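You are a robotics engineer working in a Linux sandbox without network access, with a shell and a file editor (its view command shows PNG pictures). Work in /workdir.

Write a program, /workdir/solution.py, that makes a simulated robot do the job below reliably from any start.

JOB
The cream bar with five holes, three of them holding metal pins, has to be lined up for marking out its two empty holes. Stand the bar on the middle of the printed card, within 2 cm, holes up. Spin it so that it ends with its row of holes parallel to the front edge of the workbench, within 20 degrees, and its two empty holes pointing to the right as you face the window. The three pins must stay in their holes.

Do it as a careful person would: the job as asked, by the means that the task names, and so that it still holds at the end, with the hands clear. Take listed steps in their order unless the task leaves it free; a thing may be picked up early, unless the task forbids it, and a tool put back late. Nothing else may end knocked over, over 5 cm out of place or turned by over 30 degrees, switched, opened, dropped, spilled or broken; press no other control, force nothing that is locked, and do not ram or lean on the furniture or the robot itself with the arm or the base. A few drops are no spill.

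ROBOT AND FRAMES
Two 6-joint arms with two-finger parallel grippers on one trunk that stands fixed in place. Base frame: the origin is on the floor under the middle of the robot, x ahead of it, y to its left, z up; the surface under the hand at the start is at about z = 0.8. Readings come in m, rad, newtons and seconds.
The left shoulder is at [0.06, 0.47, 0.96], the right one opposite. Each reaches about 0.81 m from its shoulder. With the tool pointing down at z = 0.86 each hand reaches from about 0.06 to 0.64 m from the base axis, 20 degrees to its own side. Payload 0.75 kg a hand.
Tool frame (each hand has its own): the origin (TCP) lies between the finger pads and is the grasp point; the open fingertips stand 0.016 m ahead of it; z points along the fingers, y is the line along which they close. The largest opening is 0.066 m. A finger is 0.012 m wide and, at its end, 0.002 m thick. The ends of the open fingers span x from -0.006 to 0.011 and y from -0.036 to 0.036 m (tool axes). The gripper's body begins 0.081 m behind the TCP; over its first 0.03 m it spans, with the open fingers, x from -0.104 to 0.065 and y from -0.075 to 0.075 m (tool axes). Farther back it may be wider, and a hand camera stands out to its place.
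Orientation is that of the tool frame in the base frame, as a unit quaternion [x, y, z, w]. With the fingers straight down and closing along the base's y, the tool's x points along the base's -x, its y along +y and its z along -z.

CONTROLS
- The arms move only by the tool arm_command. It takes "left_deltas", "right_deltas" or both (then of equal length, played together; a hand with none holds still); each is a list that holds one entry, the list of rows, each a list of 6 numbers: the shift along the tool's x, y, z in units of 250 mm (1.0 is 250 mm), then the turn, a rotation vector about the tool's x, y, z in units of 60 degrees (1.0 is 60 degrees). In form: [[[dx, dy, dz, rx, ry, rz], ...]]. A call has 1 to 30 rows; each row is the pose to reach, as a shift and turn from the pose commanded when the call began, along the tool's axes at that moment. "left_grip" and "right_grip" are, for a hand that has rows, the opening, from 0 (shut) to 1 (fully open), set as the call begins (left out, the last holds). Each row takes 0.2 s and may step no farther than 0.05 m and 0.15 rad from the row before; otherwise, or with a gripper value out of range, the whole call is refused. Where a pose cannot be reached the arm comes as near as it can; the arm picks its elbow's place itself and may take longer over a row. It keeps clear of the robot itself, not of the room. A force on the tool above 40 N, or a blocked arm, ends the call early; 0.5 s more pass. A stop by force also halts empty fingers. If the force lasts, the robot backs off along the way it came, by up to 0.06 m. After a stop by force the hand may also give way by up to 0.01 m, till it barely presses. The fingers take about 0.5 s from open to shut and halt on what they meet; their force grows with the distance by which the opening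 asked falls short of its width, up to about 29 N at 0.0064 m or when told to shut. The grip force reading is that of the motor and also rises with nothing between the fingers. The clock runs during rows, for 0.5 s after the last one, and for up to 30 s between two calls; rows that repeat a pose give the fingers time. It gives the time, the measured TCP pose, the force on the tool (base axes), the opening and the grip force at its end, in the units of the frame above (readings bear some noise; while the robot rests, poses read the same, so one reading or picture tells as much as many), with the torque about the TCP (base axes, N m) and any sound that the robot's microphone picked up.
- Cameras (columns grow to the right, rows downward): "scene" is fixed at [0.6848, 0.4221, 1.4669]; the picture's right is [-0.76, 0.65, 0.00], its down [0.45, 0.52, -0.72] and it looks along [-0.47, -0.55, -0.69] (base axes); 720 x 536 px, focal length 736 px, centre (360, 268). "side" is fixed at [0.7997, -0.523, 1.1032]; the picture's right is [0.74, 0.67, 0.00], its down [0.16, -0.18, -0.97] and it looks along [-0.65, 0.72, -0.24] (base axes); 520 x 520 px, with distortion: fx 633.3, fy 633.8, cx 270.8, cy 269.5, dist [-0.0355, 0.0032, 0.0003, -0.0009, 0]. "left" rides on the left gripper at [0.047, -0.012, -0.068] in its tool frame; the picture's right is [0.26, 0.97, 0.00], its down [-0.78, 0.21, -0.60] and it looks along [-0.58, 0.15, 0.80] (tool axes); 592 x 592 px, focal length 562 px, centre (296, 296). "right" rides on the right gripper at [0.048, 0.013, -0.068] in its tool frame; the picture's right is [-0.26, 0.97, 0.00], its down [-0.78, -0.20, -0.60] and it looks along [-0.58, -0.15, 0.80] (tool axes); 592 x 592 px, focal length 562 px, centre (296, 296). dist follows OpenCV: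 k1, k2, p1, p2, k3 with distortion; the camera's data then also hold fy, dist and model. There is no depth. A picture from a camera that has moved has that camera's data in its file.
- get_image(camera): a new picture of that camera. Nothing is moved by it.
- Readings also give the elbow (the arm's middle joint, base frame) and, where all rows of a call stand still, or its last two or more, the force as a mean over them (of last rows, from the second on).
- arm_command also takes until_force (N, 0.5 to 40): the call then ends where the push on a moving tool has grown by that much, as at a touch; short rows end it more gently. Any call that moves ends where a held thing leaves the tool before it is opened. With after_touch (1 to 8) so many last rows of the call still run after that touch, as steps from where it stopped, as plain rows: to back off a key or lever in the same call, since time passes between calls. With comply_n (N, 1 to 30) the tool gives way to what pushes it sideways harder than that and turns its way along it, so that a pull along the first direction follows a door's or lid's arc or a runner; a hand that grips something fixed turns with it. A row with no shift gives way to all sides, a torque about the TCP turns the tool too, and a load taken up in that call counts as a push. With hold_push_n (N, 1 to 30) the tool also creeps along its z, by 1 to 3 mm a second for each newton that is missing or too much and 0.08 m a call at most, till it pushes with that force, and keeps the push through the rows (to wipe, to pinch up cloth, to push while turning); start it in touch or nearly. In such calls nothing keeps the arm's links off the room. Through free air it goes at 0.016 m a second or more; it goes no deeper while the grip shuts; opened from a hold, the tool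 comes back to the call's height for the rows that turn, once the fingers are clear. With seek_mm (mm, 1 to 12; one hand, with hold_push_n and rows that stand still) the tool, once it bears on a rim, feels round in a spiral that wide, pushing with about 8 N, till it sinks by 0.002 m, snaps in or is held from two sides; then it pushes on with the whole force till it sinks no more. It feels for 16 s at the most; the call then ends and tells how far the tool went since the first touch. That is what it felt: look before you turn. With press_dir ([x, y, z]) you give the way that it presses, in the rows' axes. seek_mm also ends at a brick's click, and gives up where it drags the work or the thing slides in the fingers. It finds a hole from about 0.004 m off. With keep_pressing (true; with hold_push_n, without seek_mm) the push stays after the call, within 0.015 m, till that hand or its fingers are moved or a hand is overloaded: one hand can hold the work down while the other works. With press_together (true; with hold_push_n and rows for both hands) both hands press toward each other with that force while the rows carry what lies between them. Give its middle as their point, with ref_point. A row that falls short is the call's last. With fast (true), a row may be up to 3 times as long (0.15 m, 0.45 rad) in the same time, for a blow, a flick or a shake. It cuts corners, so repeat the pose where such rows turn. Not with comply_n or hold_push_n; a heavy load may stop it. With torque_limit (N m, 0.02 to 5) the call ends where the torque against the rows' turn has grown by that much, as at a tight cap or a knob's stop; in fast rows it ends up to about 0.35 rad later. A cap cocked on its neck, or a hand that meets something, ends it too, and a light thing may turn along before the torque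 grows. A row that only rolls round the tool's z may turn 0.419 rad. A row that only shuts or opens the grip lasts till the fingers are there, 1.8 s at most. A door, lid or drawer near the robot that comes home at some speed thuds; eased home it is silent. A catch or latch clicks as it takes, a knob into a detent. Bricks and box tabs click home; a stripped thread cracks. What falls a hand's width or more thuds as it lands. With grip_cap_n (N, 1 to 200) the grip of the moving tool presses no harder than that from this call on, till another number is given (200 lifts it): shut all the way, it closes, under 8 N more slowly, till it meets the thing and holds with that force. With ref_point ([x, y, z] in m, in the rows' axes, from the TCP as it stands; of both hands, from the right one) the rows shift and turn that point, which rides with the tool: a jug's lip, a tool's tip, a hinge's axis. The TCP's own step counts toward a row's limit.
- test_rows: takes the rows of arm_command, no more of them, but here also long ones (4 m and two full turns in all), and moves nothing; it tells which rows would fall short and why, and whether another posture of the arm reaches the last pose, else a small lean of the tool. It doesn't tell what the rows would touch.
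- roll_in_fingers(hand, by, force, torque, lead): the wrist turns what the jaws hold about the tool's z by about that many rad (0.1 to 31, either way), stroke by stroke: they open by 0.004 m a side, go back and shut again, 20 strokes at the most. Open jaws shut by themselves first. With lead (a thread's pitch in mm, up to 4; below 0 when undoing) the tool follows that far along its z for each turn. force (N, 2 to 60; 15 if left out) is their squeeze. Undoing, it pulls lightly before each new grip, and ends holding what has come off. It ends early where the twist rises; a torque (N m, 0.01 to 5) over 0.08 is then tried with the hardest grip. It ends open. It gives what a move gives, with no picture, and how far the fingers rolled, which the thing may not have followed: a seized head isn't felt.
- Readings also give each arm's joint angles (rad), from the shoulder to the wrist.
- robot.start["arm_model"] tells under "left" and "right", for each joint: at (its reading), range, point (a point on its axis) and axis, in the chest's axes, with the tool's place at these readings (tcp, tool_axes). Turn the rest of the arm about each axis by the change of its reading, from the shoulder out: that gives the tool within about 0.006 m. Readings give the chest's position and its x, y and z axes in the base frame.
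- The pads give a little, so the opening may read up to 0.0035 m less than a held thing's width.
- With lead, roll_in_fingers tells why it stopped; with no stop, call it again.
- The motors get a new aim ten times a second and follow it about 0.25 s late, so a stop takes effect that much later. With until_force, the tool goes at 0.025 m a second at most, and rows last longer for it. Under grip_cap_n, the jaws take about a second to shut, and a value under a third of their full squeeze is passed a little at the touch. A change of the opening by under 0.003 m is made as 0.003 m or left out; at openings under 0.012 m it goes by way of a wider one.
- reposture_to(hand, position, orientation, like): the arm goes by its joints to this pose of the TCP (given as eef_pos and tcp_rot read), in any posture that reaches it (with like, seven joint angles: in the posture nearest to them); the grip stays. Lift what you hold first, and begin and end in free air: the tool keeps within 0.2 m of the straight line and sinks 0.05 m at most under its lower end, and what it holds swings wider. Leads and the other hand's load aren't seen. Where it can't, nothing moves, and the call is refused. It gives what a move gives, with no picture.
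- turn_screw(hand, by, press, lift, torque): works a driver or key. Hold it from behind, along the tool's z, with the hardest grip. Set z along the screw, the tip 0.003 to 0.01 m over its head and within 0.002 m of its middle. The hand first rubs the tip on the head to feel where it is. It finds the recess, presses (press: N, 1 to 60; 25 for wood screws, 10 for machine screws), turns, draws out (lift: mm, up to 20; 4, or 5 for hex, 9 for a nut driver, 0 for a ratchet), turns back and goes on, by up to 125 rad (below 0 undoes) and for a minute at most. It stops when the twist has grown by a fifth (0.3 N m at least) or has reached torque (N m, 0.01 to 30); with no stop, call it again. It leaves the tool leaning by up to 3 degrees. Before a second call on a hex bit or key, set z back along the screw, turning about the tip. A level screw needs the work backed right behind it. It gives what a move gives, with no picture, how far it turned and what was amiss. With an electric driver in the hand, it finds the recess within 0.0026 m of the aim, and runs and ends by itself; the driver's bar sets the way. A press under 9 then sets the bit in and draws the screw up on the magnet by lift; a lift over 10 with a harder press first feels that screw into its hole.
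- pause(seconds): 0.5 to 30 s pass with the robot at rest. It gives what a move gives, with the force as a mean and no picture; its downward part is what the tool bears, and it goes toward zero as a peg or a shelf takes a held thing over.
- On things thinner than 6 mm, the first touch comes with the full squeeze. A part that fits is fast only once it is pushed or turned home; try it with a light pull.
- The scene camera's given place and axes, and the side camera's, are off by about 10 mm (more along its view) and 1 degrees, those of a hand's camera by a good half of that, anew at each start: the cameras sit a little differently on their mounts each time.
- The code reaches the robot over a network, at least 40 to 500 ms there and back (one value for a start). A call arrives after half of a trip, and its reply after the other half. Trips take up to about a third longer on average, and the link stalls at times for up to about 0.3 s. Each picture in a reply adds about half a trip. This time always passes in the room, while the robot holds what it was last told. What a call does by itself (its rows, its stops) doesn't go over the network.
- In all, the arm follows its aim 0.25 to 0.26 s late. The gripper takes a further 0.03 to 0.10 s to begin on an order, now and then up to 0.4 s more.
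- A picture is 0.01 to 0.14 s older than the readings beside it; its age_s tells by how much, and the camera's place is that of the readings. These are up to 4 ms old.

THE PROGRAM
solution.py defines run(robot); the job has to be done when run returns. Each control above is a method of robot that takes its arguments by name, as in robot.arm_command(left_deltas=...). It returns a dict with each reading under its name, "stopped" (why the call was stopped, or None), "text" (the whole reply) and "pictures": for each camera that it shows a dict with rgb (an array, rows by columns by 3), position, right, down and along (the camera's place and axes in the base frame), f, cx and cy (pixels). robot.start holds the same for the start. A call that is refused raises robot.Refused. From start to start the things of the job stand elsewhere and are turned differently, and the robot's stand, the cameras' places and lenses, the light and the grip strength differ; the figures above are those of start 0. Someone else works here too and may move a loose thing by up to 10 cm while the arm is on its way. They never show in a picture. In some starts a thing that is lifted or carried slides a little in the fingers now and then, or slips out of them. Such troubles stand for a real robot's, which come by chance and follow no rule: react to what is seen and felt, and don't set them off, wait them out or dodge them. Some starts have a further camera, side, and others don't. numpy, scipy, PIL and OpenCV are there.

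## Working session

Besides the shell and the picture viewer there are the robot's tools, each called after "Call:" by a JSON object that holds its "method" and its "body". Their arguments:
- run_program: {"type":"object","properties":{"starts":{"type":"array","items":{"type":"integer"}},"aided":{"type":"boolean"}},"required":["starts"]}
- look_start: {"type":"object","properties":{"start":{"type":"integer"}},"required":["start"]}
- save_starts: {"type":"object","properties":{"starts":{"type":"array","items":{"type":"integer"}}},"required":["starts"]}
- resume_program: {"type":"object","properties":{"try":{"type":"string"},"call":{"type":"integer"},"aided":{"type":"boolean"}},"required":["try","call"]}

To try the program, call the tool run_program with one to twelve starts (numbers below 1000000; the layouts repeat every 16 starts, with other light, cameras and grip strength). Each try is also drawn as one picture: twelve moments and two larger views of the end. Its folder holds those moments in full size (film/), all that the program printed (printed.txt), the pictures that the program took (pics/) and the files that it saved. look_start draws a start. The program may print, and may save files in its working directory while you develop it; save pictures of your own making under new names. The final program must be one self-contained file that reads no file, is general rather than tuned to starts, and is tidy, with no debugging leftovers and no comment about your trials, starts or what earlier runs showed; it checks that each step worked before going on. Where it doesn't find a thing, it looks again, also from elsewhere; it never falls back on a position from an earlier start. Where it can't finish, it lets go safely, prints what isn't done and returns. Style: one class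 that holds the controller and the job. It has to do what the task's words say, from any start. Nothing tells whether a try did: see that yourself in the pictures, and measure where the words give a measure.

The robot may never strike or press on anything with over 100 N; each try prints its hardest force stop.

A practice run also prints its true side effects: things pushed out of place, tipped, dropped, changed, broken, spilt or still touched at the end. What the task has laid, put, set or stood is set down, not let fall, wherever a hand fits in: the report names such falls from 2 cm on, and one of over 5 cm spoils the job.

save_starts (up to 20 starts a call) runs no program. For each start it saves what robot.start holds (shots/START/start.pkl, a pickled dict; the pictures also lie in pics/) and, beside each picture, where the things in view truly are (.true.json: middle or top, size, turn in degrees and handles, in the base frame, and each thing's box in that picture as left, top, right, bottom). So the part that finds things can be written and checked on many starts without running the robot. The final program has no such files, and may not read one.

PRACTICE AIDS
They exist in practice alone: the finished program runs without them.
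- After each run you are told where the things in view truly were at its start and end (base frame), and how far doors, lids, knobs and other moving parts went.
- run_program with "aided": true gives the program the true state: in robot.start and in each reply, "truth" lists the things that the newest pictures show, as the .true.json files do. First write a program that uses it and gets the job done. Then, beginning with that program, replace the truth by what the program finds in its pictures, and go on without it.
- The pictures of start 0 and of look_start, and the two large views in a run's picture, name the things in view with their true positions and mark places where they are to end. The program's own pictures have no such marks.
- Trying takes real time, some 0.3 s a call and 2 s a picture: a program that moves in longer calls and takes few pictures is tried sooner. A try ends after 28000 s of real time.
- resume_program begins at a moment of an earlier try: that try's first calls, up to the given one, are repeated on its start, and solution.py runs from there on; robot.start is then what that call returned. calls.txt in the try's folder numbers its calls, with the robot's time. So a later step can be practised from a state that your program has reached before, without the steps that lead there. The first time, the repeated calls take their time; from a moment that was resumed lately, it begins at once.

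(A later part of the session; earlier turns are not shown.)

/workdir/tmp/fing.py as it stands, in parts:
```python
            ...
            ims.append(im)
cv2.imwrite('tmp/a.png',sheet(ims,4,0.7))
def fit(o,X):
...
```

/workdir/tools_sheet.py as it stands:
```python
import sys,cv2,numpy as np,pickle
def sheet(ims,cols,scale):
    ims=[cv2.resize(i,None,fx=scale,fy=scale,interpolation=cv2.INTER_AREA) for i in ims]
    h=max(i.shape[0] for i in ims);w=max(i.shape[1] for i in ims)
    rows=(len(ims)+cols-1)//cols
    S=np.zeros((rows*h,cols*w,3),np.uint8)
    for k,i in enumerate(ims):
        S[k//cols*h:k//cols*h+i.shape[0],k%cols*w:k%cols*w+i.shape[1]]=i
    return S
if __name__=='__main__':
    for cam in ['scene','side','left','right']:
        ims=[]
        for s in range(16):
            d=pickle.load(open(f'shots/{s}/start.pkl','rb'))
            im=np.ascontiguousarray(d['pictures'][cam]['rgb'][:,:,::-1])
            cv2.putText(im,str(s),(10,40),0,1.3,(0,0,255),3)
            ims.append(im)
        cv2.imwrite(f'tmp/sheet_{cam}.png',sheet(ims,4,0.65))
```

View /workdir/tmp/b.png

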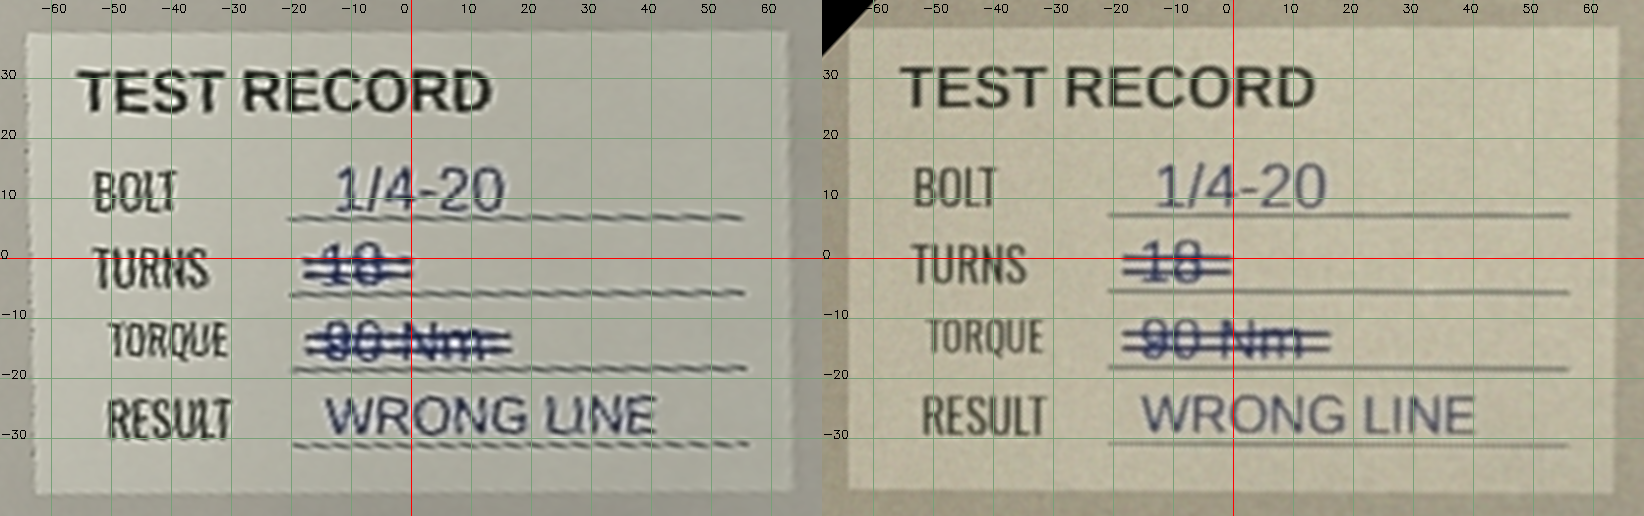

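```bash
cd /workdir; cat > vis.py <<'E'
from types import SimpleNamespace

import cv2
import numpy as np
from scipy.optimize import least_squares, minimize
from scipy.spatial.transform import Rotation


class Vis:
    BENCH_Z = 0.8
    LENGTH, WIDTH, HEIGHT = 0.150, 0.044, 0.022
    PITCH, HOLE_R, PIN_R, PIN_H = 0.028, 0.0055, 0.005, 0.034
    CARD = (0.127, 0.076)
    PRINT = ((-55, 13, 24.8, 31.4, 0.45), (-53, -39, 8.3, 15, 0.35), (-53, -34, -4.5, 2.2, 0.35),
             (-50.5, -31, -16.5, -10.5, 0.33), (-51, -31, -29.7, -23.2, 0.35),
             (-12.5, 15.5, 8, 15.3, 0.24), (-18, 0, -4.3, 2.6, 0.42), (-18, 16.5, -17, -10.4, 0.48),
             (-14.5, 40.5, -29.3, -23, 0.27), (-20.5, 56, 6.3, 7.3, 0.35), (-20.5, 56, -6.3, -5.3, 0.35),
             (-20.5, 56, -18.9, -17.9, 0.35), (-20.5, 56, -31.6, -30.6, 0.35))
    CELL = 0.002

    # ---- pictures

    @staticmethod
    def make_view(picture):
        rgb = np.asarray(picture["rgb"], np.float32)
        axes = Rotation.from_matrix([picture["right"], picture["down"], picture["along"]])
        return SimpleNamespace(
            axes=axes.as_matrix(), place=np.array(picture["position"], float),
            focal=np.array([picture["f"], picture.get("fy", picture["f"])]),
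            centre=np.array([picture["cx"], picture["cy"]]) - 0.5,
            dist=picture.get("dist"), value=rgb.max(2),
            light=np.log(rgb[..., :2].mean(2) + 10),
            gold=np.log(rgb[..., :2].mean(2) + 15) - np.log(rgb[..., 2] + 15))

    @staticmethod
    def project(view, points):
        local = (points - view.place) @ view.axes.T
        xy = np.clip(local[..., :2] / np.maximum(local[..., 2:], 1e-6), -1.5, 1.5)
        if view.dist is not None:
            r2 = (xy ** 2).sum(-1, keepdims=True)
            xy = xy * (1 + view.dist[0] * r2 + view.dist[1] * r2 ** 2)
        return xy * view.focal + view.centre

    @staticmethod
    def sample(image, pixels):
        pixels = pixels.astype(np.float32)
        return cv2.remap(image, pixels[..., 0], pixels[..., 1], cv2.INTER_LINEAR,
                         borderMode=cv2.BORDER_REPLICATE)

    @staticmethod
    def inside(view, pixels):
        return ((pixels > 1) & (pixels < np.array(view.light.shape[::-1]) - 2)).all(-1)

    def grid(self, z):
        x, y = np.meshgrid(np.arange(0.05, 0.8, self.CELL), np.arange(-0.55, 0.55, self.CELL), indexing="ij")
        return np.stack([x, y, np.full_like(x, z)], -1)

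    def flatten(self, view, image, points, cell):
        """The image as seen on these points of a plane, and which of them are in view."""
        depth = (view.place[2] - self.BENCH_Z) / max(-view.axes[2, 2], 0.3)
        soft = cv2.GaussianBlur(image, (0, 0), max(0.3, 0.35 * cell * view.focal[0] / depth))
        pixels = self.project(view, points)
        return self.sample(soft, pixels), self.inside(view, pixels)

    # ---- the bar

    def bar_guesses(self, view):
        """Rough poses of the bar, best first, from its brass pin, black pin and empty holes."""
        disc = cv2.getStructuringElement(cv2.MORPH_ELLIPSE, (13, 13))
        top = self.BENCH_Z + self.HEIGHT

        def spots(image, heights, full):
            maps = []
            for height in heights:
                flat, seen = self.flatten(view, image, self.grid(top + height), self.CELL)
                maps.append(cv2.blur(cv2.morphologyEx(flat, cv2.MORPH_TOPHAT, disc) * seen, (3, 3)))
            return np.pad(np.mean(np.tanh(np.array(maps) / full), 0), 30)

        hole = spots(-view.light, [0], 0.7)
        black = spots(-view.light, [0.006, 0.017, 0.028], 1.0)
        brass = spots(view.gold, [0.006, 0.017, 0.028], 0.6)
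        rows, cols = np.nonzero(black > 0.3)
        if not len(rows):
            return []
        yaws = np.radians(np.arange(-180, 180, 3))

        def along(image, pitches):
            reach = pitches * self.PITCH / self.CELL
            return image[rows[:, None] + np.rint(reach * np.cos(yaws)).astype(int),
                         cols[:, None] + np.rint(reach * np.sin(yaws)).astype(int)]

        score = (black[rows, cols, None] * along(brass, -1) * (0.2 + along(hole, 1))
                 * (0.2 + along(hole, 2)) * (1.5 - along(hole, 1.5)))
        places = self.grid(top)[rows - 30, cols - 30]
        guesses = []
        while len(guesses) < 3 and score.max() > 0.03:
            i, j = np.unravel_index(score.argmax(), score.shape)
            guesses.append((places[i], Rotation.from_euler("z", yaws[j])))
            score[np.ix_(np.linalg.norm(places - places[i], axis=1) < 0.01, np.cos(yaws - yaws[j]) > 0.98)] = 0
        return guesses

    def bar_outline(self, eye):
        """Points on the bar's visible edges with their tangents, outward directions and kinds."""
        parts, up = [], np.array([0.0, 0.0, 1.0])

        def ring(angles):
            return np.stack([np.cos(angles), np.sin(angles), 0 * angles], -1)

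        def add(kind, points, outward, tangent):
            parts.append((points, *np.broadcast_arrays(outward, tangent, points)[:2], [kind] * len(points)))

        for pitches, kind in ((1, "inner hole"), (2, "outer hole")):
            out = ring(np.linspace(0, 2 * np.pi, 16, endpoint=False))
            add(kind, [pitches * self.PITCH, 0, 0] + self.HOLE_R * out, out, np.cross(up, out))
        for pitches, kind in ((0, "black"), (-1, "brass")):
            foot = np.array([pitches * self.PITCH, 0, 0])
            bearing = np.arctan2(eye[1], eye[0] - foot[0])
            spread = np.arccos(min(1.0, self.PIN_R / np.linalg.norm((eye - foot)[:2])))
            for out in ring(bearing + np.array([-spread, spread])):
                add(kind, foot + self.PIN_R * out + np.outer(np.linspace(0.003, 0.027, 7), up), out, up)
            out = ring(bearing + np.linspace(-0.9, 0.9, 5))
            add(kind, foot + self.PIN_R * out, out, np.cross(up, out))
            add(kind, foot - self.PIN_R * out + self.PIN_H * up, -out, np.cross(up, out))
        for out, half, span, count in ((np.array([0, 1, 0]), self.WIDTH / 2, self.LENGTH, 20),
                                       (np.array([1, 0, 0]), self.LENGTH / 2, self.WIDTH, 7)):
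            for sign in (-1, 1):
                tangent = np.cross(up, out)
                line = np.outer(np.linspace(-0.45, 0.45, count) * span, tangent)
                add("rim", sign * half * out + line, sign * out, tangent)
        points, outward, tangent, kinds = (np.concatenate(column) for column in zip(*parts))
        visible = np.ones(len(points), bool)
        for pitches, kind in ((0, "black"), (-1, "brass"), (-2, "steel")):
            hidden = self.behind_pin(points, eye, pitches * self.PITCH, 0.001)
            visible &= ~hidden | (kinds == kind)
        return points[visible], outward[visible], tangent[visible], kinds[visible]

    def behind_pin(self, points, eye, x, margin):
        """Whether the pin at x hides these points (bar frame) from the eye."""
        ray = eye - points
        ends = np.clip((np.array([0, self.PIN_H + margin]) - points[..., 2:]) / ray[..., 2:], 0, 1)
        offset = [x, 0] - points[..., :2]
        nearest = (offset * ray[..., :2]).sum(-1) / (ray[..., :2] ** 2).sum(-1)
        nearest = np.clip(nearest, ends[..., 0], ends[..., 1])
        return np.linalg.norm(offset - nearest[..., None] * ray[..., :2], axis=-1) < self.PIN_R + margin

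    def fit_bar(self, view, place, turn, slack_z, slack_tilt):
        """Fits the bar's edges from a rough pose (middle of its top face)."""
        state = np.zeros(6)
        stiff = 1 / np.array([0.02, 0.02, slack_z, slack_tilt, slack_tilt, 0.3])
        per_px = np.linalg.norm(place - view.place) / view.focal[0]
        blur = max(0.6, 0.0003 / per_px)
        light, gold = (cv2.GaussianBlur(image, (0, 0), blur) for image in (view.light, view.gold))

        def pose(s):
            return place + s[:3], Rotation.from_rotvec(s[3:]) * turn

        def pixels(s, points):
            p, r = pose(s)
            return self.project(view, p + r.apply(points))

        for span in (0.006, 0.005, 0.004, 0.003, 0.002, 0.002, 0.002):
            p, r = pose(state)
            points, outward, tangent, kinds = self.bar_outline(r.inv().apply(view.place - p))
            at = pixels(state, points)
            ahead = pixels(state, points + 0.0005 * tangent) - at
            normal = ahead[:, ::-1] * [1, -1] / (np.linalg.norm(ahead, axis=1, keepdims=True) + 1e-9)
            normal *= np.sign(((pixels(state, points + 0.0005 * outward) - at) * normal).sum(1))[:, None]
            reach = max(span / per_px, 2.5)
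            steps = np.linspace(-reach, reach, 41)
            line = at[:, None] + steps[:, None] * normal[:, None]

            def rise(image):
                return np.mean([self.sample(image, line + (k * ahead + 1.5 * blur * normal)[:, None])
                                - self.sample(image, line + (k * ahead - 1.5 * blur * normal)[:, None])
                                for k in (-1, 0, 1)], 0)

            edge, rim = rise(light), kinds == "rim"
            edge[rim] = np.maximum(-edge[rim], 0.5 * edge[rim]) * 5
            edge[kinds == "brass"] = -rise(gold)[kinds == "brass"] * 2
            edge[rim & (np.ptp(self.sample(light, line), axis=1) > 0.9)] = 0
            best = (edge * np.exp(-(steps / reach) ** 2)).argmax(1)
            strength = np.clip(edge[np.arange(len(best)), best] / 0.25, 0, 1) * self.inside(view, at)
            target = (at * normal).sum(1) + steps[best]
            tolerance = max(0.25 * span / per_px, 0.7)
            for _ in range(3):
                now = (pixels(state, points) * normal).sum(1)
                slope = np.stack([((pixels(state + 1e-5 * e, points) * normal).sum(1) - now) / 1e-5
                                  for e in np.eye(6)], 1)
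                weight = strength / (1 + ((target - now) / tolerance) ** 2) / tolerance ** 2 / 4
                state += np.linalg.solve(slope.T * weight @ slope + np.diag(stiff ** 2),
                                         slope.T @ (weight * (target - now)) - stiff ** 2 * state)
        fits = (np.abs(target - now) < max(0.0012 / per_px, 1.2)) & (strength > 0.4)
        seen = self.inside(view, at)
        support = {kind: fits[seen & (kinds == kind)].mean() for kind in set(kinds)
                   if (seen & (kinds == kind)).sum() > 4}
        p, r = pose(state)
        return SimpleNamespace(place=p, turn=r, support=support, at=at, fits=fits,
                               quality=np.mean(list(support.values())) if len(support) > 2 else 0.0)

    def find_bar(self, view, slack_z=0.001, slack_tilt=0.01):
        fits = [self.fit_bar(view, *guess, slack_z, slack_tilt) for guess in self.bar_guesses(view)]
        return max(fits, key=lambda fit: fit.quality, default=None)
E
cat > tmp/tb.py <<'E'
import json,pickle,numpy as np,cv2,sys,time
sys.path.insert(0,'.')
from tools_sheet import sheet
from vis import *
np.set_printoptions(precision=1,suppress=True,linewidth=150)
V=Vis();cam=sys.argv[1];ims=[];Q=[]
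for s in range(int(sys.argv[2])):
    d=pickle.load(open(f'shots/{s}/start.pkl','rb'))
    T=json.load(open(f'shots/{s}/pics/000_scene.true.json'))['things'][0]
    p=d['pictures'][cam];v=V.make_view(p);t=time.time()
    b=V.find_bar(v,*((0.015,0.1) if cam in('left','right') else ()));t=time.time()-t
    if b is None: print(s,None);continue
    e=b.turn.as_euler('xyz',degrees=True)-[0,0,T['yaw']];Q.append(b.quality)
    if s<8 or b.quality<0.75 or abs(e[2])>4: print(s,(b.place-T['centre']-[0,0,.011])*1000,e,'%.2f'%b.quality,{k[:3]:round(float(x),2) for k,x in sorted(b.support.items())},'%.2fs'%t,p.get('model'))
    c=V.project(v,b.place);h=int(0.1*p['f']/np.linalg.norm(b.place-v.place));k=300/(2*h)
    im=cv2.warpAffine(p['rgb'][:,:,::-1].copy(),np.array([[k,0,150-k*c[0]],[0,k,150-k*c[1]]]),(300,300),flags=cv2.INTER_CUBIC)
    for q,f in zip(b.at,b.fits): cv2.circle(im,tuple(np.rint((q-c)*k+150).astype(int).tolist()),1,(0,255,0) if f else (0,0,255),-1)
    cv2.putText(im,f'{s} {b.quality:.2f}',(5,20),0,0.6,(0,0,255),2);ims.append(im)
print(np.percentile(Q,[0,10,50,90])*100)
cv2.imwrite('tmp/a.png',sheet([ims[i] for i in np.argsort(Q)[:10]],5,1))
E
python tmp/tb.py scene 76
```

```text
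0 [-7.  -0.4 -0.6] [0.1 0.  0.3] 0.94 {'bla': 1.0, 'bra': 1.0, 'inn': 1.0, 'out': 1.0, 'rim': 0.71} 0.54s None
1 [-9.3  5.1 -0.6] [0.1 0.  0.1] 0.90 {'bla': 0.88, 'bra': 0.83, 'inn': 1.0, 'out': 1.0, 'rim': 0.79} 0.52s None
2 [14.1  9.2 -0.5] [-0.2 -0.4 -1.5] 0.95 {'bla': 0.88, 'bra': 0.95, 'inn': 1.0, 'out': 1.0, 'rim': 0.94} 0.47s None
3 [21.8  7.7 -0.4] [ 0.1 -0.3 -0.3] 0.97 {'bla': 0.96, 'bra': 1.0, 'inn': 1.0, 'out': 1.0, 'rim': 0.9} 0.47s None
4 [-7.4 16.5  0. ] [-0.   0.1  0.5] 1.00 {'bla': 1.0, 'bra': 1.0, 'inn': 1.0, 'out': 1.0, 'rim': 1.0} 0.52s None
5 [-8.4 -7.6  0.3] [-0.   0.2  1.6] 0.98 {'bla': 1.0, 'bra': 0.91, 'inn': 1.0, 'out': 1.0, 'rim': 0.98} 0.35s None
6 [-16.5   9.3  -0.1] [-0.1  0.1  0.9] 0.94 {'bla': 0.92, 'bra': 0.92, 'inn': 1.0, 'out': 1.0, 'rim': 0.89} 0.42s None
7 [-22.8  -9.1  -0.4] [ 0.1 -0.1  0.5] 0.92 {'bla': 0.83, 'bra': 1.0, 'inn': 1.0, 'out': 1.0, 'rim': 0.76} 0.49s None
[81.2 91.  97.4 99.6]
```

View /workdir/tmp/a.png

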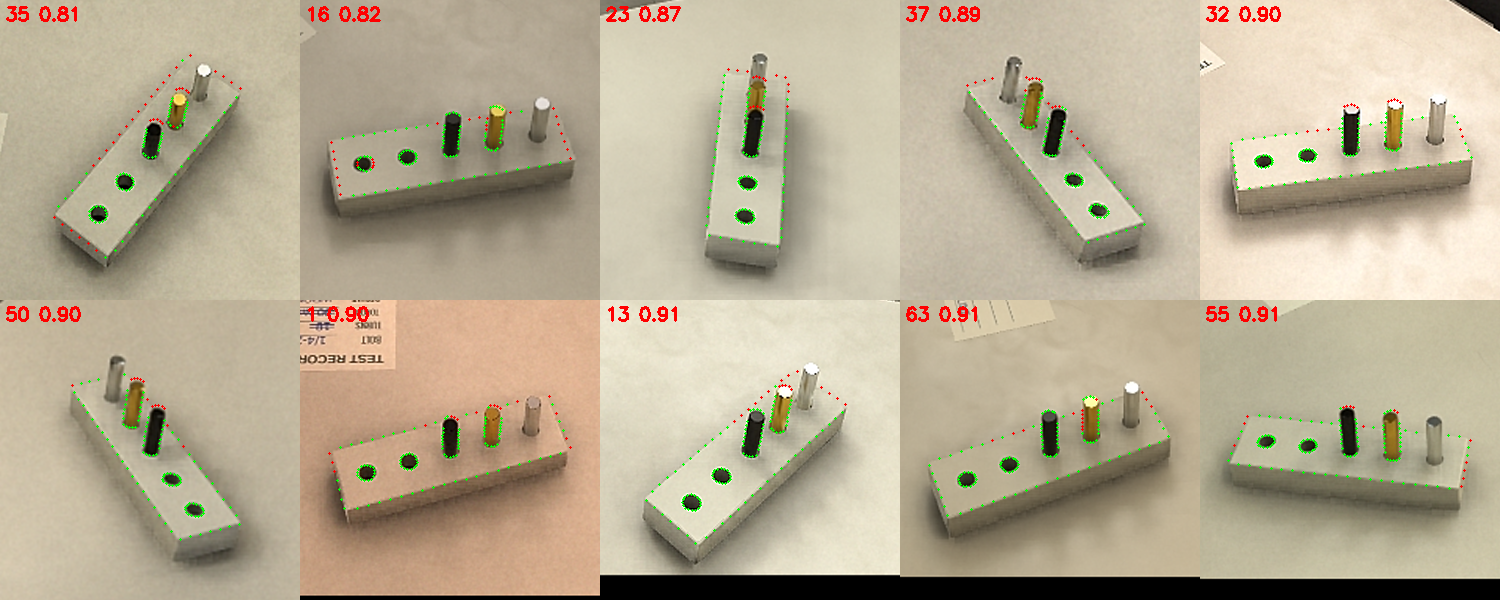

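```bash
cd /workdir; python tmp/tb.py side 76 | tail -22; cp tmp/a.png tmp/b.png; python tmp/tb.py right 30 | grep -v None$ | tail; python tmp/tb.py left 76 | cut -c1-140; python -c "
import cv2,numpy as np;cv2.imwrite('tmp/a.png',np.vstack([cv2.imread('tmp/a.png'),cv2.imread('tmp/b.png')[:300]]))"
```

```text
0 [ 1.7 -8.9 -0.3] [-0.2 -0.1 -0.4] 0.99 {'bla': 1.0, 'bra': 1.0, 'inn': 1.0, 'out': 1.0, 'rim': 0.93} 0.58s radial
1 [-7.4 15.6 -0.7] [ 0.2  0.9 -0.3] 0.97 {'bla': 0.96, 'bra': 0.96, 'inn': 1.0, 'out': 1.0, 'rim': 0.96} 0.55s radial
2 [-19.5  -5.1  -0.5] [0.  0.3 0.7] 0.94 {'bla': 1.0, 'bra': 1.0, 'inn': 1.0, 'out': 1.0, 'rim': 0.71} 0.58s radial
3 [ 0.1 -6.8 -0.3] [-0.  -0.  -0.4] 0.97 {'bla': 1.0, 'bra': 1.0, 'inn': 1.0, 'out': 1.0, 'rim': 0.83} 0.56s radial
4 [-2.   6.5 -0.1] [0.1 0.1 0.5] 0.99 {'bla': 1.0, 'bra': 1.0, 'inn': 1.0, 'out': 1.0, 'rim': 0.94} 0.55s radial
5 [-10.7   9.1   0. ] [0.2 0.2 0.7] 0.97 {'bla': 1.0, 'bra': 1.0, 'inn': 1.0, 'out': 1.0, 'rim': 0.83} 0.58s radial
6 [11.  13.5 -0.9] [0.  0.3 0.6] 0.95 {'bla': 1.0, 'bra': 1.0, 'inn': 1.0, 'out': 1.0, 'rim': 0.73} 0.54s radial
7 [ 1.9  9.6 -0.2] [ 0.  -0.1 -0.1] 0.93 {'bla': 1.0, 'bra': 0.96, 'inn': 1.0, 'out': 1.0, 'rim': 0.7} 0.48s radial
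[80.8 93.  96.5 98.3]
[36.9 41.  45.2 49.6]
0 [-4.9  8.6  3.6] [-0.6 -0.6  2.7] 0.97 {'bla': 1.0, 'bra': 1.0, 'inn': 1.0, 'out': 1.0, 'rim': 0.87} 0.46s None
1 [-5.5 -7.1 -3.9] [-0.7 -0.6 -0.7] 1.00 {'bla': 1.0, 'bra': 1.0, 'inn': 1.0, 'out': 1.0, 'rim': 1.0} 0.45s None
2 [-7.1  9.6 -2. ] [1.7 1.2 0.1] 1.00 {'bla': 1.0, 'bra': 1.0, 'inn': 1.0, 'out': 1.0, 'rim': 1.0} 0.44s None
3 [-8.4 -3.4  2.7] [-0.1  0.2 -1.4] 0.99 {'bla': 1.0, 'bra': 1.0, 'inn': 1.0, 'out': 1.0, 'rim': 0.96} 0.45s None
4 [ 2.  -9.7  4.3] [ 0.3 -3.1 -0.3] 0.83 {'bla': 0.69, 'bra': 1.0, 'rim': 0.8} 0.37s None
5 [-11.8   5.5  -1.6] [ 0.9  1.1 -1. ] 1.00 {'bla': 1.0, 'bra': 1.0, 'inn': 1.0, 'out': 1.0, 'rim': 1.0} 0.44s None
6 [-0.8 -3.1 -4.3] [-0.6 -1.7 -0.6] 0.97 {'bla': 1.0, 'bra': 1.0, 'inn': 1.0, 'out': 1.0, 'rim': 0.83} 0.44s None
7 [ -7.  -12.6   2.7] [-0.9 -1.3 -0.9] 0.91 {'bla': 1.0, 'bra': 1.0, 'inn': 1.0, 'out': 0.69, 'rim': 0.89} 0.43s None
10 [-23.1   3.2 -11.3] [-4.2 -0.4  4.5] 1.00 {'bla': 1.0, 'bra': 1.0, 'inn': 1.0, 'out': 1.0, 'rim': 1.0} 0.43s None
15 [337.5  40.9   4.8] [  6.3  -0.5 119.5] 0.44 {'bla': 0.25, 'bra': 0.17, 'inn': 0.44, 'out': 0.62, 'rim': 0.74} 0.45s None
17 [-60.1  27.   -4.5] [  1.3  -0.1 178.5] 0.76 {'bla': 0.58, 'bra': 1.0, 'rim': 0.69} 0.52s None
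19 [  0.9   5.7 -15.8] [ 0.2  0.4 -2. ] 0.75 {'bla': 1.0, 'bra': 1.0, 'inn': 0.86, 'out': 0.0, 'rim': 0.87} 0.51s None
26 [-3.9 -4.4 -7.6] [-3.8 -1.8  5.7] 1.00 {'bla': 1.0, 'bra': 1.0, 'inn': 1.0, 'out': 1.0, 'rim': 1.0} 0.53s None
41 None
42 [-14.3   3.2 -13. ] [-3.4 -0.5  4.5] 1.00 {'bla': 1.0, 'bra': 1.0, 'inn': 1.0, 'out': 1.0, 'rim': 1.0} 0.50s None
44 [-4.  -3.5 -9.8] [-0.2  0.  -4.2] 0.99 {'bla': 1.0, 'bra': 1.0, 'inn': 1.0, 'out': 1.0, 'rim': 0.94} 0.45s None
47 [354.5  87.1 -10.4] [ -2.8   0.5 -53.2] 0.33 {'bla': 0.42, 'bra': 0.08, 'inn': 0.38, 'out': 0.56, 'rim': 0.22} 0.36s None
49 [ 3.9  0.7 -2.4] [-0.1 -1.7 -0.7] 0.52 {'bla': 0.75, 'bra': 1.0, 'inn': 0.08, 'out': 0.0, 'rim': 0.78} 0.42s None
51 [-10.8   3.9   2.9] [-0.3  0.8 -1.3] 0.66 {'bla': 1.0, 'bra': 1.0, 'inn': 0.5, 'out': 0.0, 'rim': 0.81} 0.46s None
54 [-4.6  1.2  0.1] [-0.8 -1.  -0.4] 0.67 {'bla': 1.0, 'bra': 1.0, 'inn': 0.46, 'out': 0.0, 'rim': 0.88} 0.45s None
58 None
67 [344.2  22.7   1.1] [  6.   -0.6 117.8] 0.56 {'bla': 0.33, 'bra': 0.29, 'inn': 0.88, 'out': 0.75, 'rim': 0.55} 0.52s None
68 None
70 [ 1.  -4.2 -6.1] [-1.1 -1.9 -0.4] 0.58 {'bla': 0.83, 'bra': 1.0, 'inn': 0.31, 'out': 0.0, 'rim': 0.78} 0.54s None
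74 [-14.9  -3.4   1.7] [-4.3 -0.9  5.5] 1.00 {'bla': 1.0, 'bra': 1.0, 'inn': 1.0, 'out': 1.0, 'rim': 1.0} 0.51s None
[ 33.1  74.7 100.  100. ]
```

View /workdir/tmp/a.png

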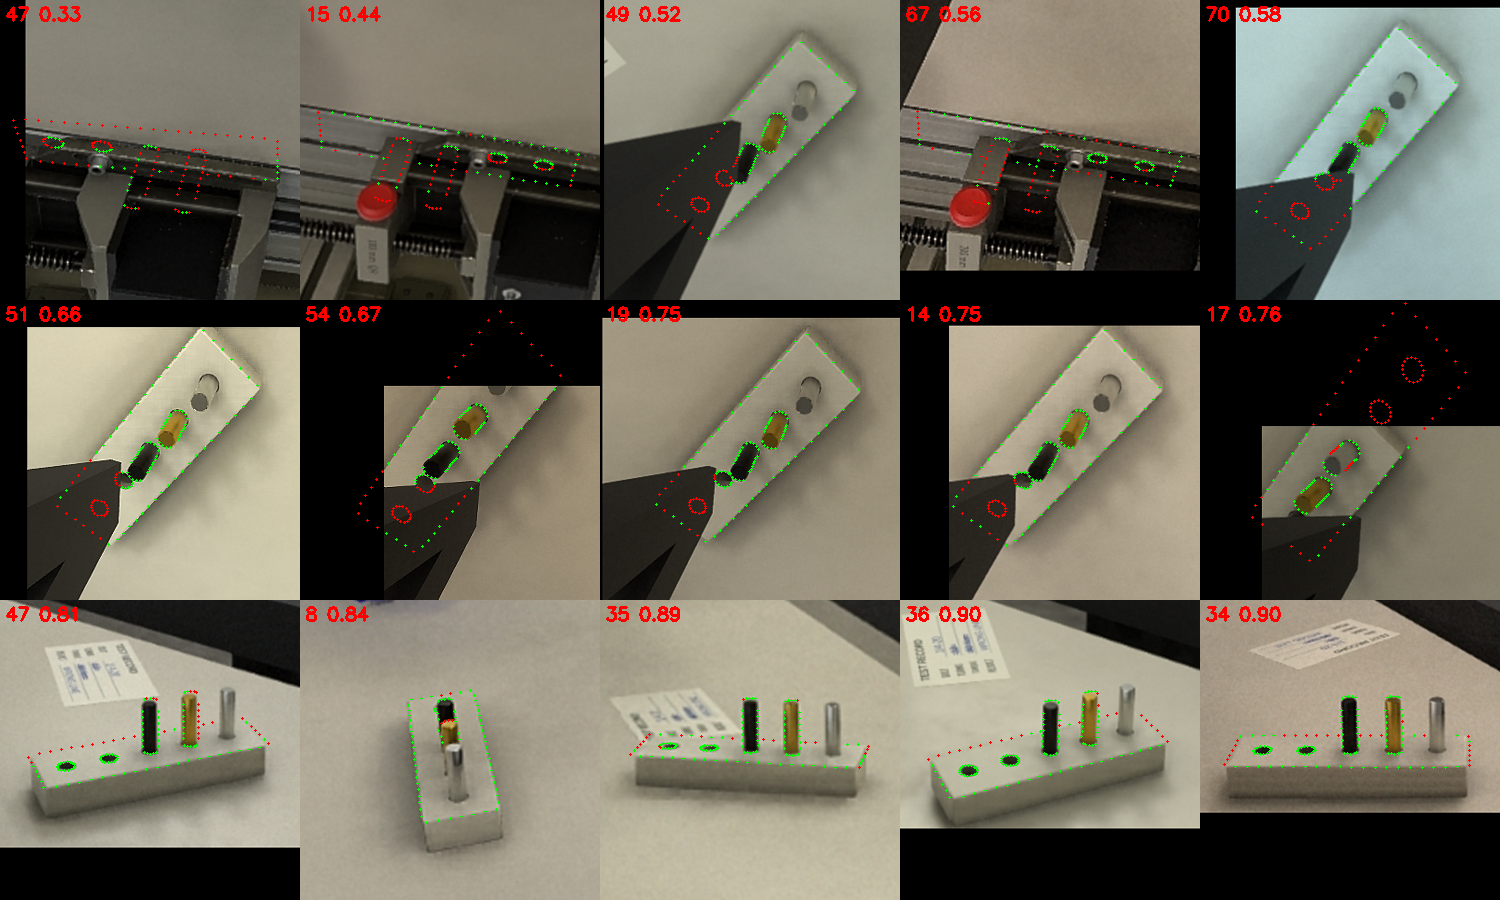

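```bash
cd /workdir; cat >> vis.py <<'E'

    # ---- the card and the bench

    def card_model(self, x, y):
        """Ink and paper of the card at these points of its own frame, slightly blurred."""
        def band(v, low, high):
            return (np.tanh((v - low) / 0.0015) - np.tanh((v - high) / 0.0015)) / 2

        ink = sum(tone * band(x, x0 / 1000, x1 / 1000) * band(y, y0 / 1000, y1 / 1000)
                  for x0, x1, y0, y1, tone in self.PRINT)
        half = np.array(self.CARD) / 2
        return ink, band(x, -half[0], half[0]) * band(y, -half[1], half[1])

    def behind_bar(self, view, bar, points):
        """Whether the bar or a pin hides these points of the bench."""
        local = (points - bar.place) @ bar.turn.as_matrix()
        eye = bar.turn.inv().apply(view.place - bar.place)
        hidden = np.zeros(points.shape[:-1], bool)
        for z in np.linspace(-self.HEIGHT, 0, 8):
            cut = local + (eye - local) * (z - local[..., 2:]) / (eye[2] - local[..., 2:])
            hidden |= (np.abs(cut[..., :2]) < [self.LENGTH / 2 + 0.003, self.WIDTH / 2 + 0.003]).all(-1)
        for pitches in (0, -1, -2):
            hidden |= self.behind_pin(local, eye, pitches * self.PITCH, 0.003)
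        return hidden

    def find_card(self, view, bar=None):
        """The card's middle, found by its print and outline, also when it is partly covered."""
        grid = self.grid(self.BENCH_Z)
        flat, seen = self.flatten(view, view.light, grid, self.CELL)
        if not seen.any():
            return None
        paper = cv2.morphologyEx(flat, cv2.MORPH_CLOSE, np.ones((7, 7)))
        dark = (paper < np.percentile(flat[seen], 80) - 0.6) | (flat < paper - 1.2) | ~seen
        free = cv2.dilate(dark.astype(np.uint8), np.ones((5, 5))) == 0
        if bar is not None:
            free &= ~self.behind_bar(view, bar, grid)
        free = free.astype(np.float32)

        def detail(image, mask):
            return (image - cv2.GaussianBlur(image * mask, (0, 0), 3)
                    / (cv2.GaussianBlur(mask, (0, 0), 3) + 1e-4)) * mask

        marks = detail(flat, free).astype(np.float32)
        half = 45
        dx, dy = np.meshgrid(*[np.arange(-half, half + 1) * self.CELL] * 2, indexing="ij")

        def drawn(x, y, yaw, mask):
            c, s = np.cos(yaw), np.sin(yaw)
            u, v = c * (dx - x) + s * (dy - y), c * (dy - y) - s * (dx - x)
            near = (np.abs(u) < self.CARD[0] / 2 + 0.008) & (np.abs(v) < self.CARD[1] / 2 + 0.008)
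            return [detail(layer.astype(np.float32), mask) for layer in self.card_model(u, v)], near & (mask > 0)

        marks, free = np.pad(marks, half), np.pad(free, half)
        peaks = []
        for yaw in np.radians(np.arange(0, 360, 4)):
            (ink, sheet), _ = drawn(0, 0, yaw, np.ones(dx.shape, np.float32))
            match = cv2.matchTemplate(np.clip(marks, -0.15, 0.15), 0.1 * sheet - ink, cv2.TM_CCORR)
            peaks.append((match.max(), *np.unravel_index(match.argmax(), match.shape), yaw))
        cards = []
        for _, i, j, yaw in sorted(peaks, reverse=True)[:4]:
            window = np.s_[i:i + 2 * half + 1, j:j + 2 * half + 1]

            def misfit(state):
                (ink, sheet), used = drawn(state[0] / 1000, state[1] / 1000, yaw + state[2] / 50, free[window])
                if used.sum() < 400:
                    return 1.0
                shown = marks[window][used].astype(float)
                return nnls(np.stack([-ink[used], sheet[used]], 1), shown)[1] ** 2 / (shown @ shown + 1e-9)

            fit = minimize(misfit, np.zeros(3), method="Nelder-Mead", options={
                "initial_simplex": np.vstack([np.zeros(3), 1.5 * np.eye(3)]), "xatol": 0.2, "fatol": 0.002})
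            cards.append(SimpleNamespace(place=grid[i, j] + [*fit.x[:2] / 1000, 0],
                                         yaw=yaw + fit.x[2] / 50, quality=1 - fit.fun))
        return max(cards, key=lambda card: card.quality)

    def find_front_edge(self, view):
        """The bench's edge on the robot's side: a point on it and the yaw along it to the right."""
        grid = self.grid(self.BENCH_Z)
        flat, seen = self.flatten(view, view.light, grid, self.CELL)
        step = np.zeros_like(flat)
        step[2:-2] = (flat[4:] - flat[:-4]) * (seen[4:] & seen[:-4])
        bright = np.roll(cv2.erode(flat, np.ones((21, 1))), -13, 0) > np.percentile(flat[seen], 80) - 0.4
        points = grid[(step > 0.3) & (step >= cv2.dilate(step, np.ones((9, 1)))) & bright][:, :2]
        best = SimpleNamespace(length=0)
        for slant in np.radians(np.arange(-40, 40.1, 0.5)):
            inward = np.array([np.cos(slant), np.sin(slant)])
            counts, bins = np.histogram(points @ inward, np.arange(0, 0.5, self.CELL))
            counts = np.convolve(counts, [0.5, 1, 1, 1, 0.5], "same")
            if counts.max() * self.CELL > best.length:
                best = SimpleNamespace(length=counts.max() * self.CELL, inward=inward,
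                                       offset=bins[counts.argmax()], right=slant - np.pi / 2)
        return best if best.length > 0.12 else None

    # ---- the hand cameras

    def fingertip_shift(self, view, place, turn, gap):
        """How far a hand camera sits from its given place (tool axes), judged by the fingertips' corners."""
        eye, axes = turn.inv().apply(view.place - place), view.axes @ turn.as_matrix()
        value = cv2.GaussianBlur(view.value, (0, 0), 1)
        height = value.shape[0]
        dark = (value < 0.5 * np.percentile(value[:2 * height // 3], 80)).astype(np.uint8)
        dark[2 * height // 3:] = 0
        labels = cv2.connectedComponents(cv2.morphologyEx(dark, cv2.MORPH_OPEN, np.ones((3, 3))))[1]
        corners, pixels = [], []
        for side, border in ((-1, labels[height // 3:, 0]), (1, labels[height // 3:, -1])):
            if not border.any():
                return None
            finger = np.argwhere(labels == np.bincount(border[border > 0]).argmax())[:, ::-1]
            rays = np.c_[(finger - view.centre) / view.focal, np.ones(len(finger))] @ axes
            spread = rays[:, :2] * (self.TIP - eye[2]) / rays[:, 2:]
            for x, toward in ((0.0085, [1, -0.8 * side]), (-0.0013, [-0.3, -side])):
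                extent = spread @ toward
                pixels.append(finger[extent > extent.max() - 0.00008].mean(0))
                corners.append([x, side * (gap / 2 + 0.0004), self.TIP])

        def errors(shift):
            local = (corners - eye - shift) @ axes.T
            return (local[:, :2] / local[:, 2:] * view.focal + view.centre - pixels).ravel()

        fit = least_squares(errors, np.zeros(3), x_scale=0.001, loss="soft_l1", f_scale=2)
        self.dbg = np.abs(fit.fun).max()
        return fit.x if np.abs(fit.fun).max() < 9 and np.abs(fit.x).max() < 0.022 else None
E
sed -i 's/import least_squares, minimize/import least_squares, minimize, nnls/; s/    CELL = 0.002/    CELL = 0.002\n    TIP = 0.0165/' vis.py
cat > tmp/tc.py <<'E'
import json,pickle,numpy as np,cv2,sys,time
sys.path.insert(0,'.')
from tools_sheet import sheet
from vis import *
np.set_printoptions(precision=1,suppress=True,linewidth=150)
V=Vis();cam=sys.argv[1];ims=[];Q=[];E=[];ED=[]
for s in range(int(sys.argv[2])):
    d=pickle.load(open(f'shots/{s}/start.pkl','rb'))
    TB,T=json.load(open(f'shots/{s}/pics/000_scene.true.json'))['things'][:2]
    p=d['pictures'][cam];v=V.make_view(p)
    b=V.find_bar(v) if cam!='right' else None;t=time.time();c=V.find_card(v,b);t=time.time()-t
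    e=(c.place-T['centre'])[:2]*1000;ey=(np.degrees(c.yaw)-T['yaw']+180)%360-180
    if b is not None:e-=(b.place-TB['centre'])[:2]*1000
    ed=V.find_front_edge(v);ED.append([np.degrees(ed.right)+90,(ed.offset-TB['centre'][0])*1000,ed.length*1000] if ed else [np.nan]*3)
    Q.append(c.quality);E.append(np.linalg.norm(e))
    if s<3 or c.quality<0.6 or abs(ey)>6 or np.linalg.norm(e)>(14 if b else 35): print(s,e,'%.1f q %.2f %.1fs'%(ey,c.quality,t))
    o=V.project(v,c.place);h=int(0.1*p['f']/np.linalg.norm(c.place-v.place));k=300/(2*h)
    im=cv2.warpAffine(p['rgb'][:,:,::-1].copy(),np.array([[k,0,150-k*o[0]],[0,k,150-k*o[1]]]),(300,300),flags=cv2.INTER_CUBIC)
    q=V.project(v,c.place+Rotation.from_euler('z',c.yaw).apply(np.array([[1,1,0],[1,-1,0],[-1,-1,0],[-1,1,0]])*[.0635,.038,0]))
    cv2.polylines(im,[np.rint((q-o)*k+150).astype('i4')],True,(0,0,255),1)
    cv2.putText(im,f'{s} {c.quality:.2f}',(5,20),0,0.6,(0,0,255),2);ims.append(im)
print('Q',np.percentile(Q,[0,10,50,90])*100,'E',np.percentile(E,[10,50,90,100]),'edge nan',np.isnan(ED).any(1).sum(),np.nanpercentile(ED,[0,50,100],axis=0))
cv2.imwrite(f'tmp/c_{cam}.png',sheet([ims[i] for i in np.argsort(Q)[:5]],5,1))
E
export OMP_NUM_THREADS=1 OPENBLAS_NUM_THREADS=1; python tmp/tc.py scene 76 > tmp/o1 2>&1 & (python tmp/tc.py side 40;python tmp/tc.py right 32) > tmp/o2 2>&1; wait; cat tmp/o1 tmp/o2;  python -c "
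import cv2,numpy as np;cv2.imwrite('tmp/a.png',np.vstack([cv2.imread(f'tmp/c_{c}.png') for c in ('scene','side','right')]))"
```

```text
0 [0.2 3.7] 0.1 q 0.63 2.3s
1 [0.3 3.8] 0.3 q 0.58 1.7s
2 [-5.2  8.5] -1.9 q 0.61 1.6s
3 [-0.1  0.5] -0.3 q 0.59 1.3s
4 [-0.5 -2.8] 0.4 q 0.50 1.2s
5 [  1.4 -10.2] 1.2 q 0.55 1.2s
12 [ 4.3 -0.3] 1.6 q 0.58 1.7s
16 [ -1.  -10.3] -0.5 q 0.49 1.2s
23 [0.7 5.7] -0.2 q 0.54 1.3s
32 [-0. -7.] -0.8 q 0.54 1.1s
35 [2.8 5.9] 0.9 q 0.48 1.7s
36 [ 2.8 -1.8] 1.3 q 0.50 1.9s
37 [1.4 9.9] -0.0 q 0.51 1.8s
39 [-0.1 -2. ] -0.1 q 0.58 1.8s
41 [ 2.3 -3. ] 0.5 q 0.59 1.8s
45 [-2.1 -0.5] -0.9 q 0.55 1.5s
46 [5.6 4.5] 1.1 q 0.58 1.6s
48 [3.6 1.7] 0.7 q 0.58 1.6s
49 [-0.1  2.2] 0.1 q 0.51 1.5s
53 [ 5.5 -2.3] 0.7 q 0.60 1.7s
57 [1.4 1.7] -0.2 q 0.57 1.7s
59 [-2.9  8. ] -1.6 q 0.52 0.9s
66 [ 6.3 -1.4] 0.8 q 0.51 1.7s
69 [-4.   7.9] -0.8 q 0.59 1.2s
73 [3.3 8.2] -1.1 q 0.52 1.6s
74 [6.3 6.3] 0.9 q 0.55 0.8s
Q [47.7 51.9 63.  69.3] E [ 1.6  3.7  8.9 12.9] edge nan 0 [[  -3.  -220.   159. ]
 [   0.  -190.   877.5]
 [   2.5 -154.  1073. ]]
0 [-0.5  3. ] -0.6 q 0.75 1.5s
1 [0.5 6.7] 0.9 q 0.60 1.8s
2 [5.4 7.4] -0.4 q 0.57 1.5s
19 [0.1 6.6] 0.0 q 0.58 1.2s
25 [-3.6 -7.6] -0.4 q 0.58 1.5s
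34 [ 4.7 12. ] -0.0 q 0.55 1.1s
37 [-6.3 -8.5] -0.1 q 0.58 1.5s
Q [54.6 57.9 70.5 77.8] E [ 1.6  4.   9.2 12.9] edge nan 0 [[  -1.  -212.   514. ]
 [   0.  -190.   743.5]
 [   1.  -174.   965. ]]
0 [13.  -4.6] -1.8 q 0.61 1.3s
1 [-14.  -14.1] 1.4 q 0.44 1.2s
2 [485.1 -86.5] 68.9 q 0.30 1.2s
4 [-11.4 -11.7] -0.4 q 0.48 1.2s
5 [  8.3 -20.1] -0.3 q 0.57 1.2s
7 [-1.2 -8.9] -1.7 q 0.58 1.3s
8 [ 451. -121.] -7.4 q 0.40 1.5s
9 [24. -8.] -1.7 q 0.53 1.2s
10 [-23.8  -8.3] -5.8 q 0.55 1.2s
11 [-9.5 12.2] -0.8 q 0.49 1.2s
12 [-12.7  19.6] -1.0 q 0.42 1.2s
13 [-15.6  -6.3] 0.5 q 0.58 1.1s
14 [ 6.3 -7.3] 3.0 q 0.58 1.2s
17 [-6.6 -8.2] 0.4 q 0.51 1.1s
18 [ 486.3 -184.1] 68.2 q 0.29 1.3s
20 [-3.4 -9.1] 0.5 q 0.60 1.6s
21 [ 45.9 -30. ] -90.0 q 0.23 1.5s
22 [ 5.9 -8.1] -0.3 q 0.59 1.4s
23 [-17.3 -13.7] -1.2 q 0.48 1.3s
25 [ 18.8 -14. ] -1.9 q 0.55 1.4s
26 [-14.4 -10.8] -6.3 q 0.59 1.4s
27 [-11.1  10.9] 0.5 q 0.48 1.5s
28 [ 491.3 -324.2] 163.7 q 0.50 1.6s
29 [-17.8  -9.7] 1.3 q 0.52 1.4s
31 [ 410.5 -302.2] -145.3 q 0.19 1.5s
Q [19.2 31.4 55.1 64.8] E [  8.5  16.9 490.2 588.6] edge nan 30 [[   0.  -178.   189. ]
 [   0.  -176.   213.5]
 [   0.  -174.   238. ]]
```

View /workdir/tmp/a.png

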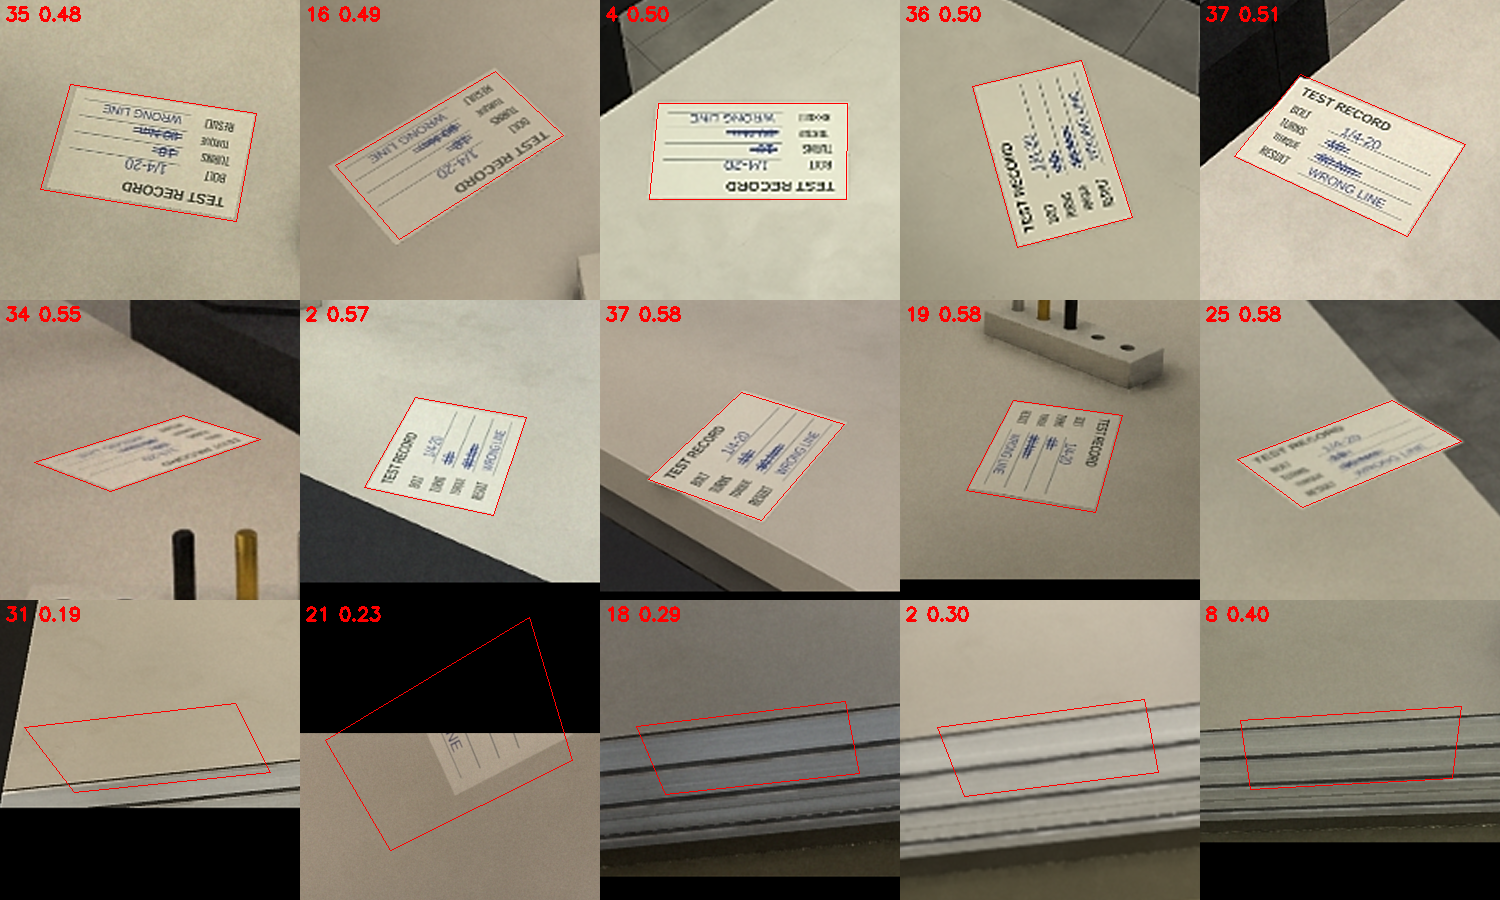

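```bash
cd /workdir; cat > solution.py <<'E'
import numpy as np, pickle
from scipy.spatial.transform import Rotation as Rot
np.set_printoptions(precision=4,suppress=True)
def down(yaw,tilt=0):
    return Rot.from_euler('z',yaw)*Rot.from_euler('y',-tilt)*Rot.from_quat([0,1,0,0])
class J:
    def __init__(s,r):
        s.r=r;s.last=r.start;s.log=[]
        s.cmd={h:(np.array(r.start[h+'_eef_pos']),down(0)) for h in('left','right')}
    def move(s,T,step=0.03,hold=0,**kw):
        D={}
        for h,(p,R) in T.items():
            p0,R0=s.cmd[h];D[h]=(R0.inv().apply(np.array(p)-p0),(R0.inv()*R).as_rotvec());s.cmd[h]=(np.array(p),R)
        n=int(max(max(1,np.ceil(np.linalg.norm(d)/step),np.ceil(np.linalg.norm(w)/0.12)) for d,w in D.values()))
        a={h+'_deltas':[[list(map(float,np.r_[d/0.25,w/np.radians(60)]*min(1,(k+1)/n))) for k in range(n+hold)]] for h,(d,w) in D.items()}
        s.last=s.r.arm_command(**a,**kw)
        s.log.append(({h:(p,R.as_quat()) for h,(p,R) in s.cmd.items()},dict(s.last)))
        if s.last['stopped']:print(s.last['stopped'])
    def both(s,x,y,z,yaw,tilt=0,**kw):
        s.move({'left':([x,y,z],down(yaw,tilt)),'right':([x,-y,z],down(-yaw,tilt))},**kw)
def run(robot):
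    j=J(robot);z=0.95
    j.both(0.3,0.25,1.05,-0.5)
    for x,y in((0.45,0.16),(0.33,0.3)):
        j.both(x,y,z+0.05,-0.5)
        j.both(x,y,z,-0.5)
        j.both(x,y,z,-0.5,hold=5)
        for k in range(1,6): j.both(x,y,z+0.008*k,-0.5)
        j.both(x,y,z+0.04,-0.5,hold=5)
        j.both(x,y,z+0.02,-0.5);j.both(x,y,z,-0.5)
        j.both(x-0.05,y,z,-1.0);j.both(x-0.1,y,z,-1.5,0.3);j.both(x-0.05,y,z,-1.0,0.3);j.both(x,y,z,-0.5)
    pickle.dump((robot.start['arm_model'],j.log),open('log.pkl','wb'))
E
cat > tmp/lag.py <<'E'
import pickle,sys,numpy as np
from scipy.spatial.transform import Rotation as Rot
np.set_printoptions(precision=0,suppress=True,linewidth=170)
def fk(m,q):
    R=Rot.identity();t=np.zeros(3);A=[];P=[]
    for i in (0,1,3,4,5,6):
        a=R.apply(m['axis'][i]);p=R.apply(m['point'][i])+t;A.append(a);P.append(p)
        r=Rot.from_rotvec(a*(q[i]-m['at'][i]));R=r*R;t=r.apply(t-p)+p
    tcp=R.apply(m['tcp'])+t
    return tcp+[0,0,.96],np.r_[np.cross(A,tcp-np.array(P)).T,np.array(A).T]
for run in sys.argv[2:]:
  M,log=pickle.load(open(run+'/log.pkl','rb'))
  for h in sys.argv[1].split(','):
    print(run,h);q0=None
    for c,r in log:
        q=np.array(r[h+'_joint angles']);tcp,Jm=fk(M[h],q)
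        e=np.r_[c[h][0]-r[h+'_eef_pos'],(Rot.from_quat(c[h][1])*Rot.from_quat(r[h+'_tcp_rot']).inv()).as_rotvec()]
        dq=np.delete(q-q0,2) if q0 is not None else np.zeros(6);q0=q
        print(c[h][0]*1000,'dq',dq*1000,'lag',np.linalg.solve(Jm,e)*1000,'e',-e[:3]*1000,'tau',Jm.T[:3]@np.r_[r[h+'_wrist_force'],r[h+'_wrist_torque']]*100)
E
```

```text
(no output)
```

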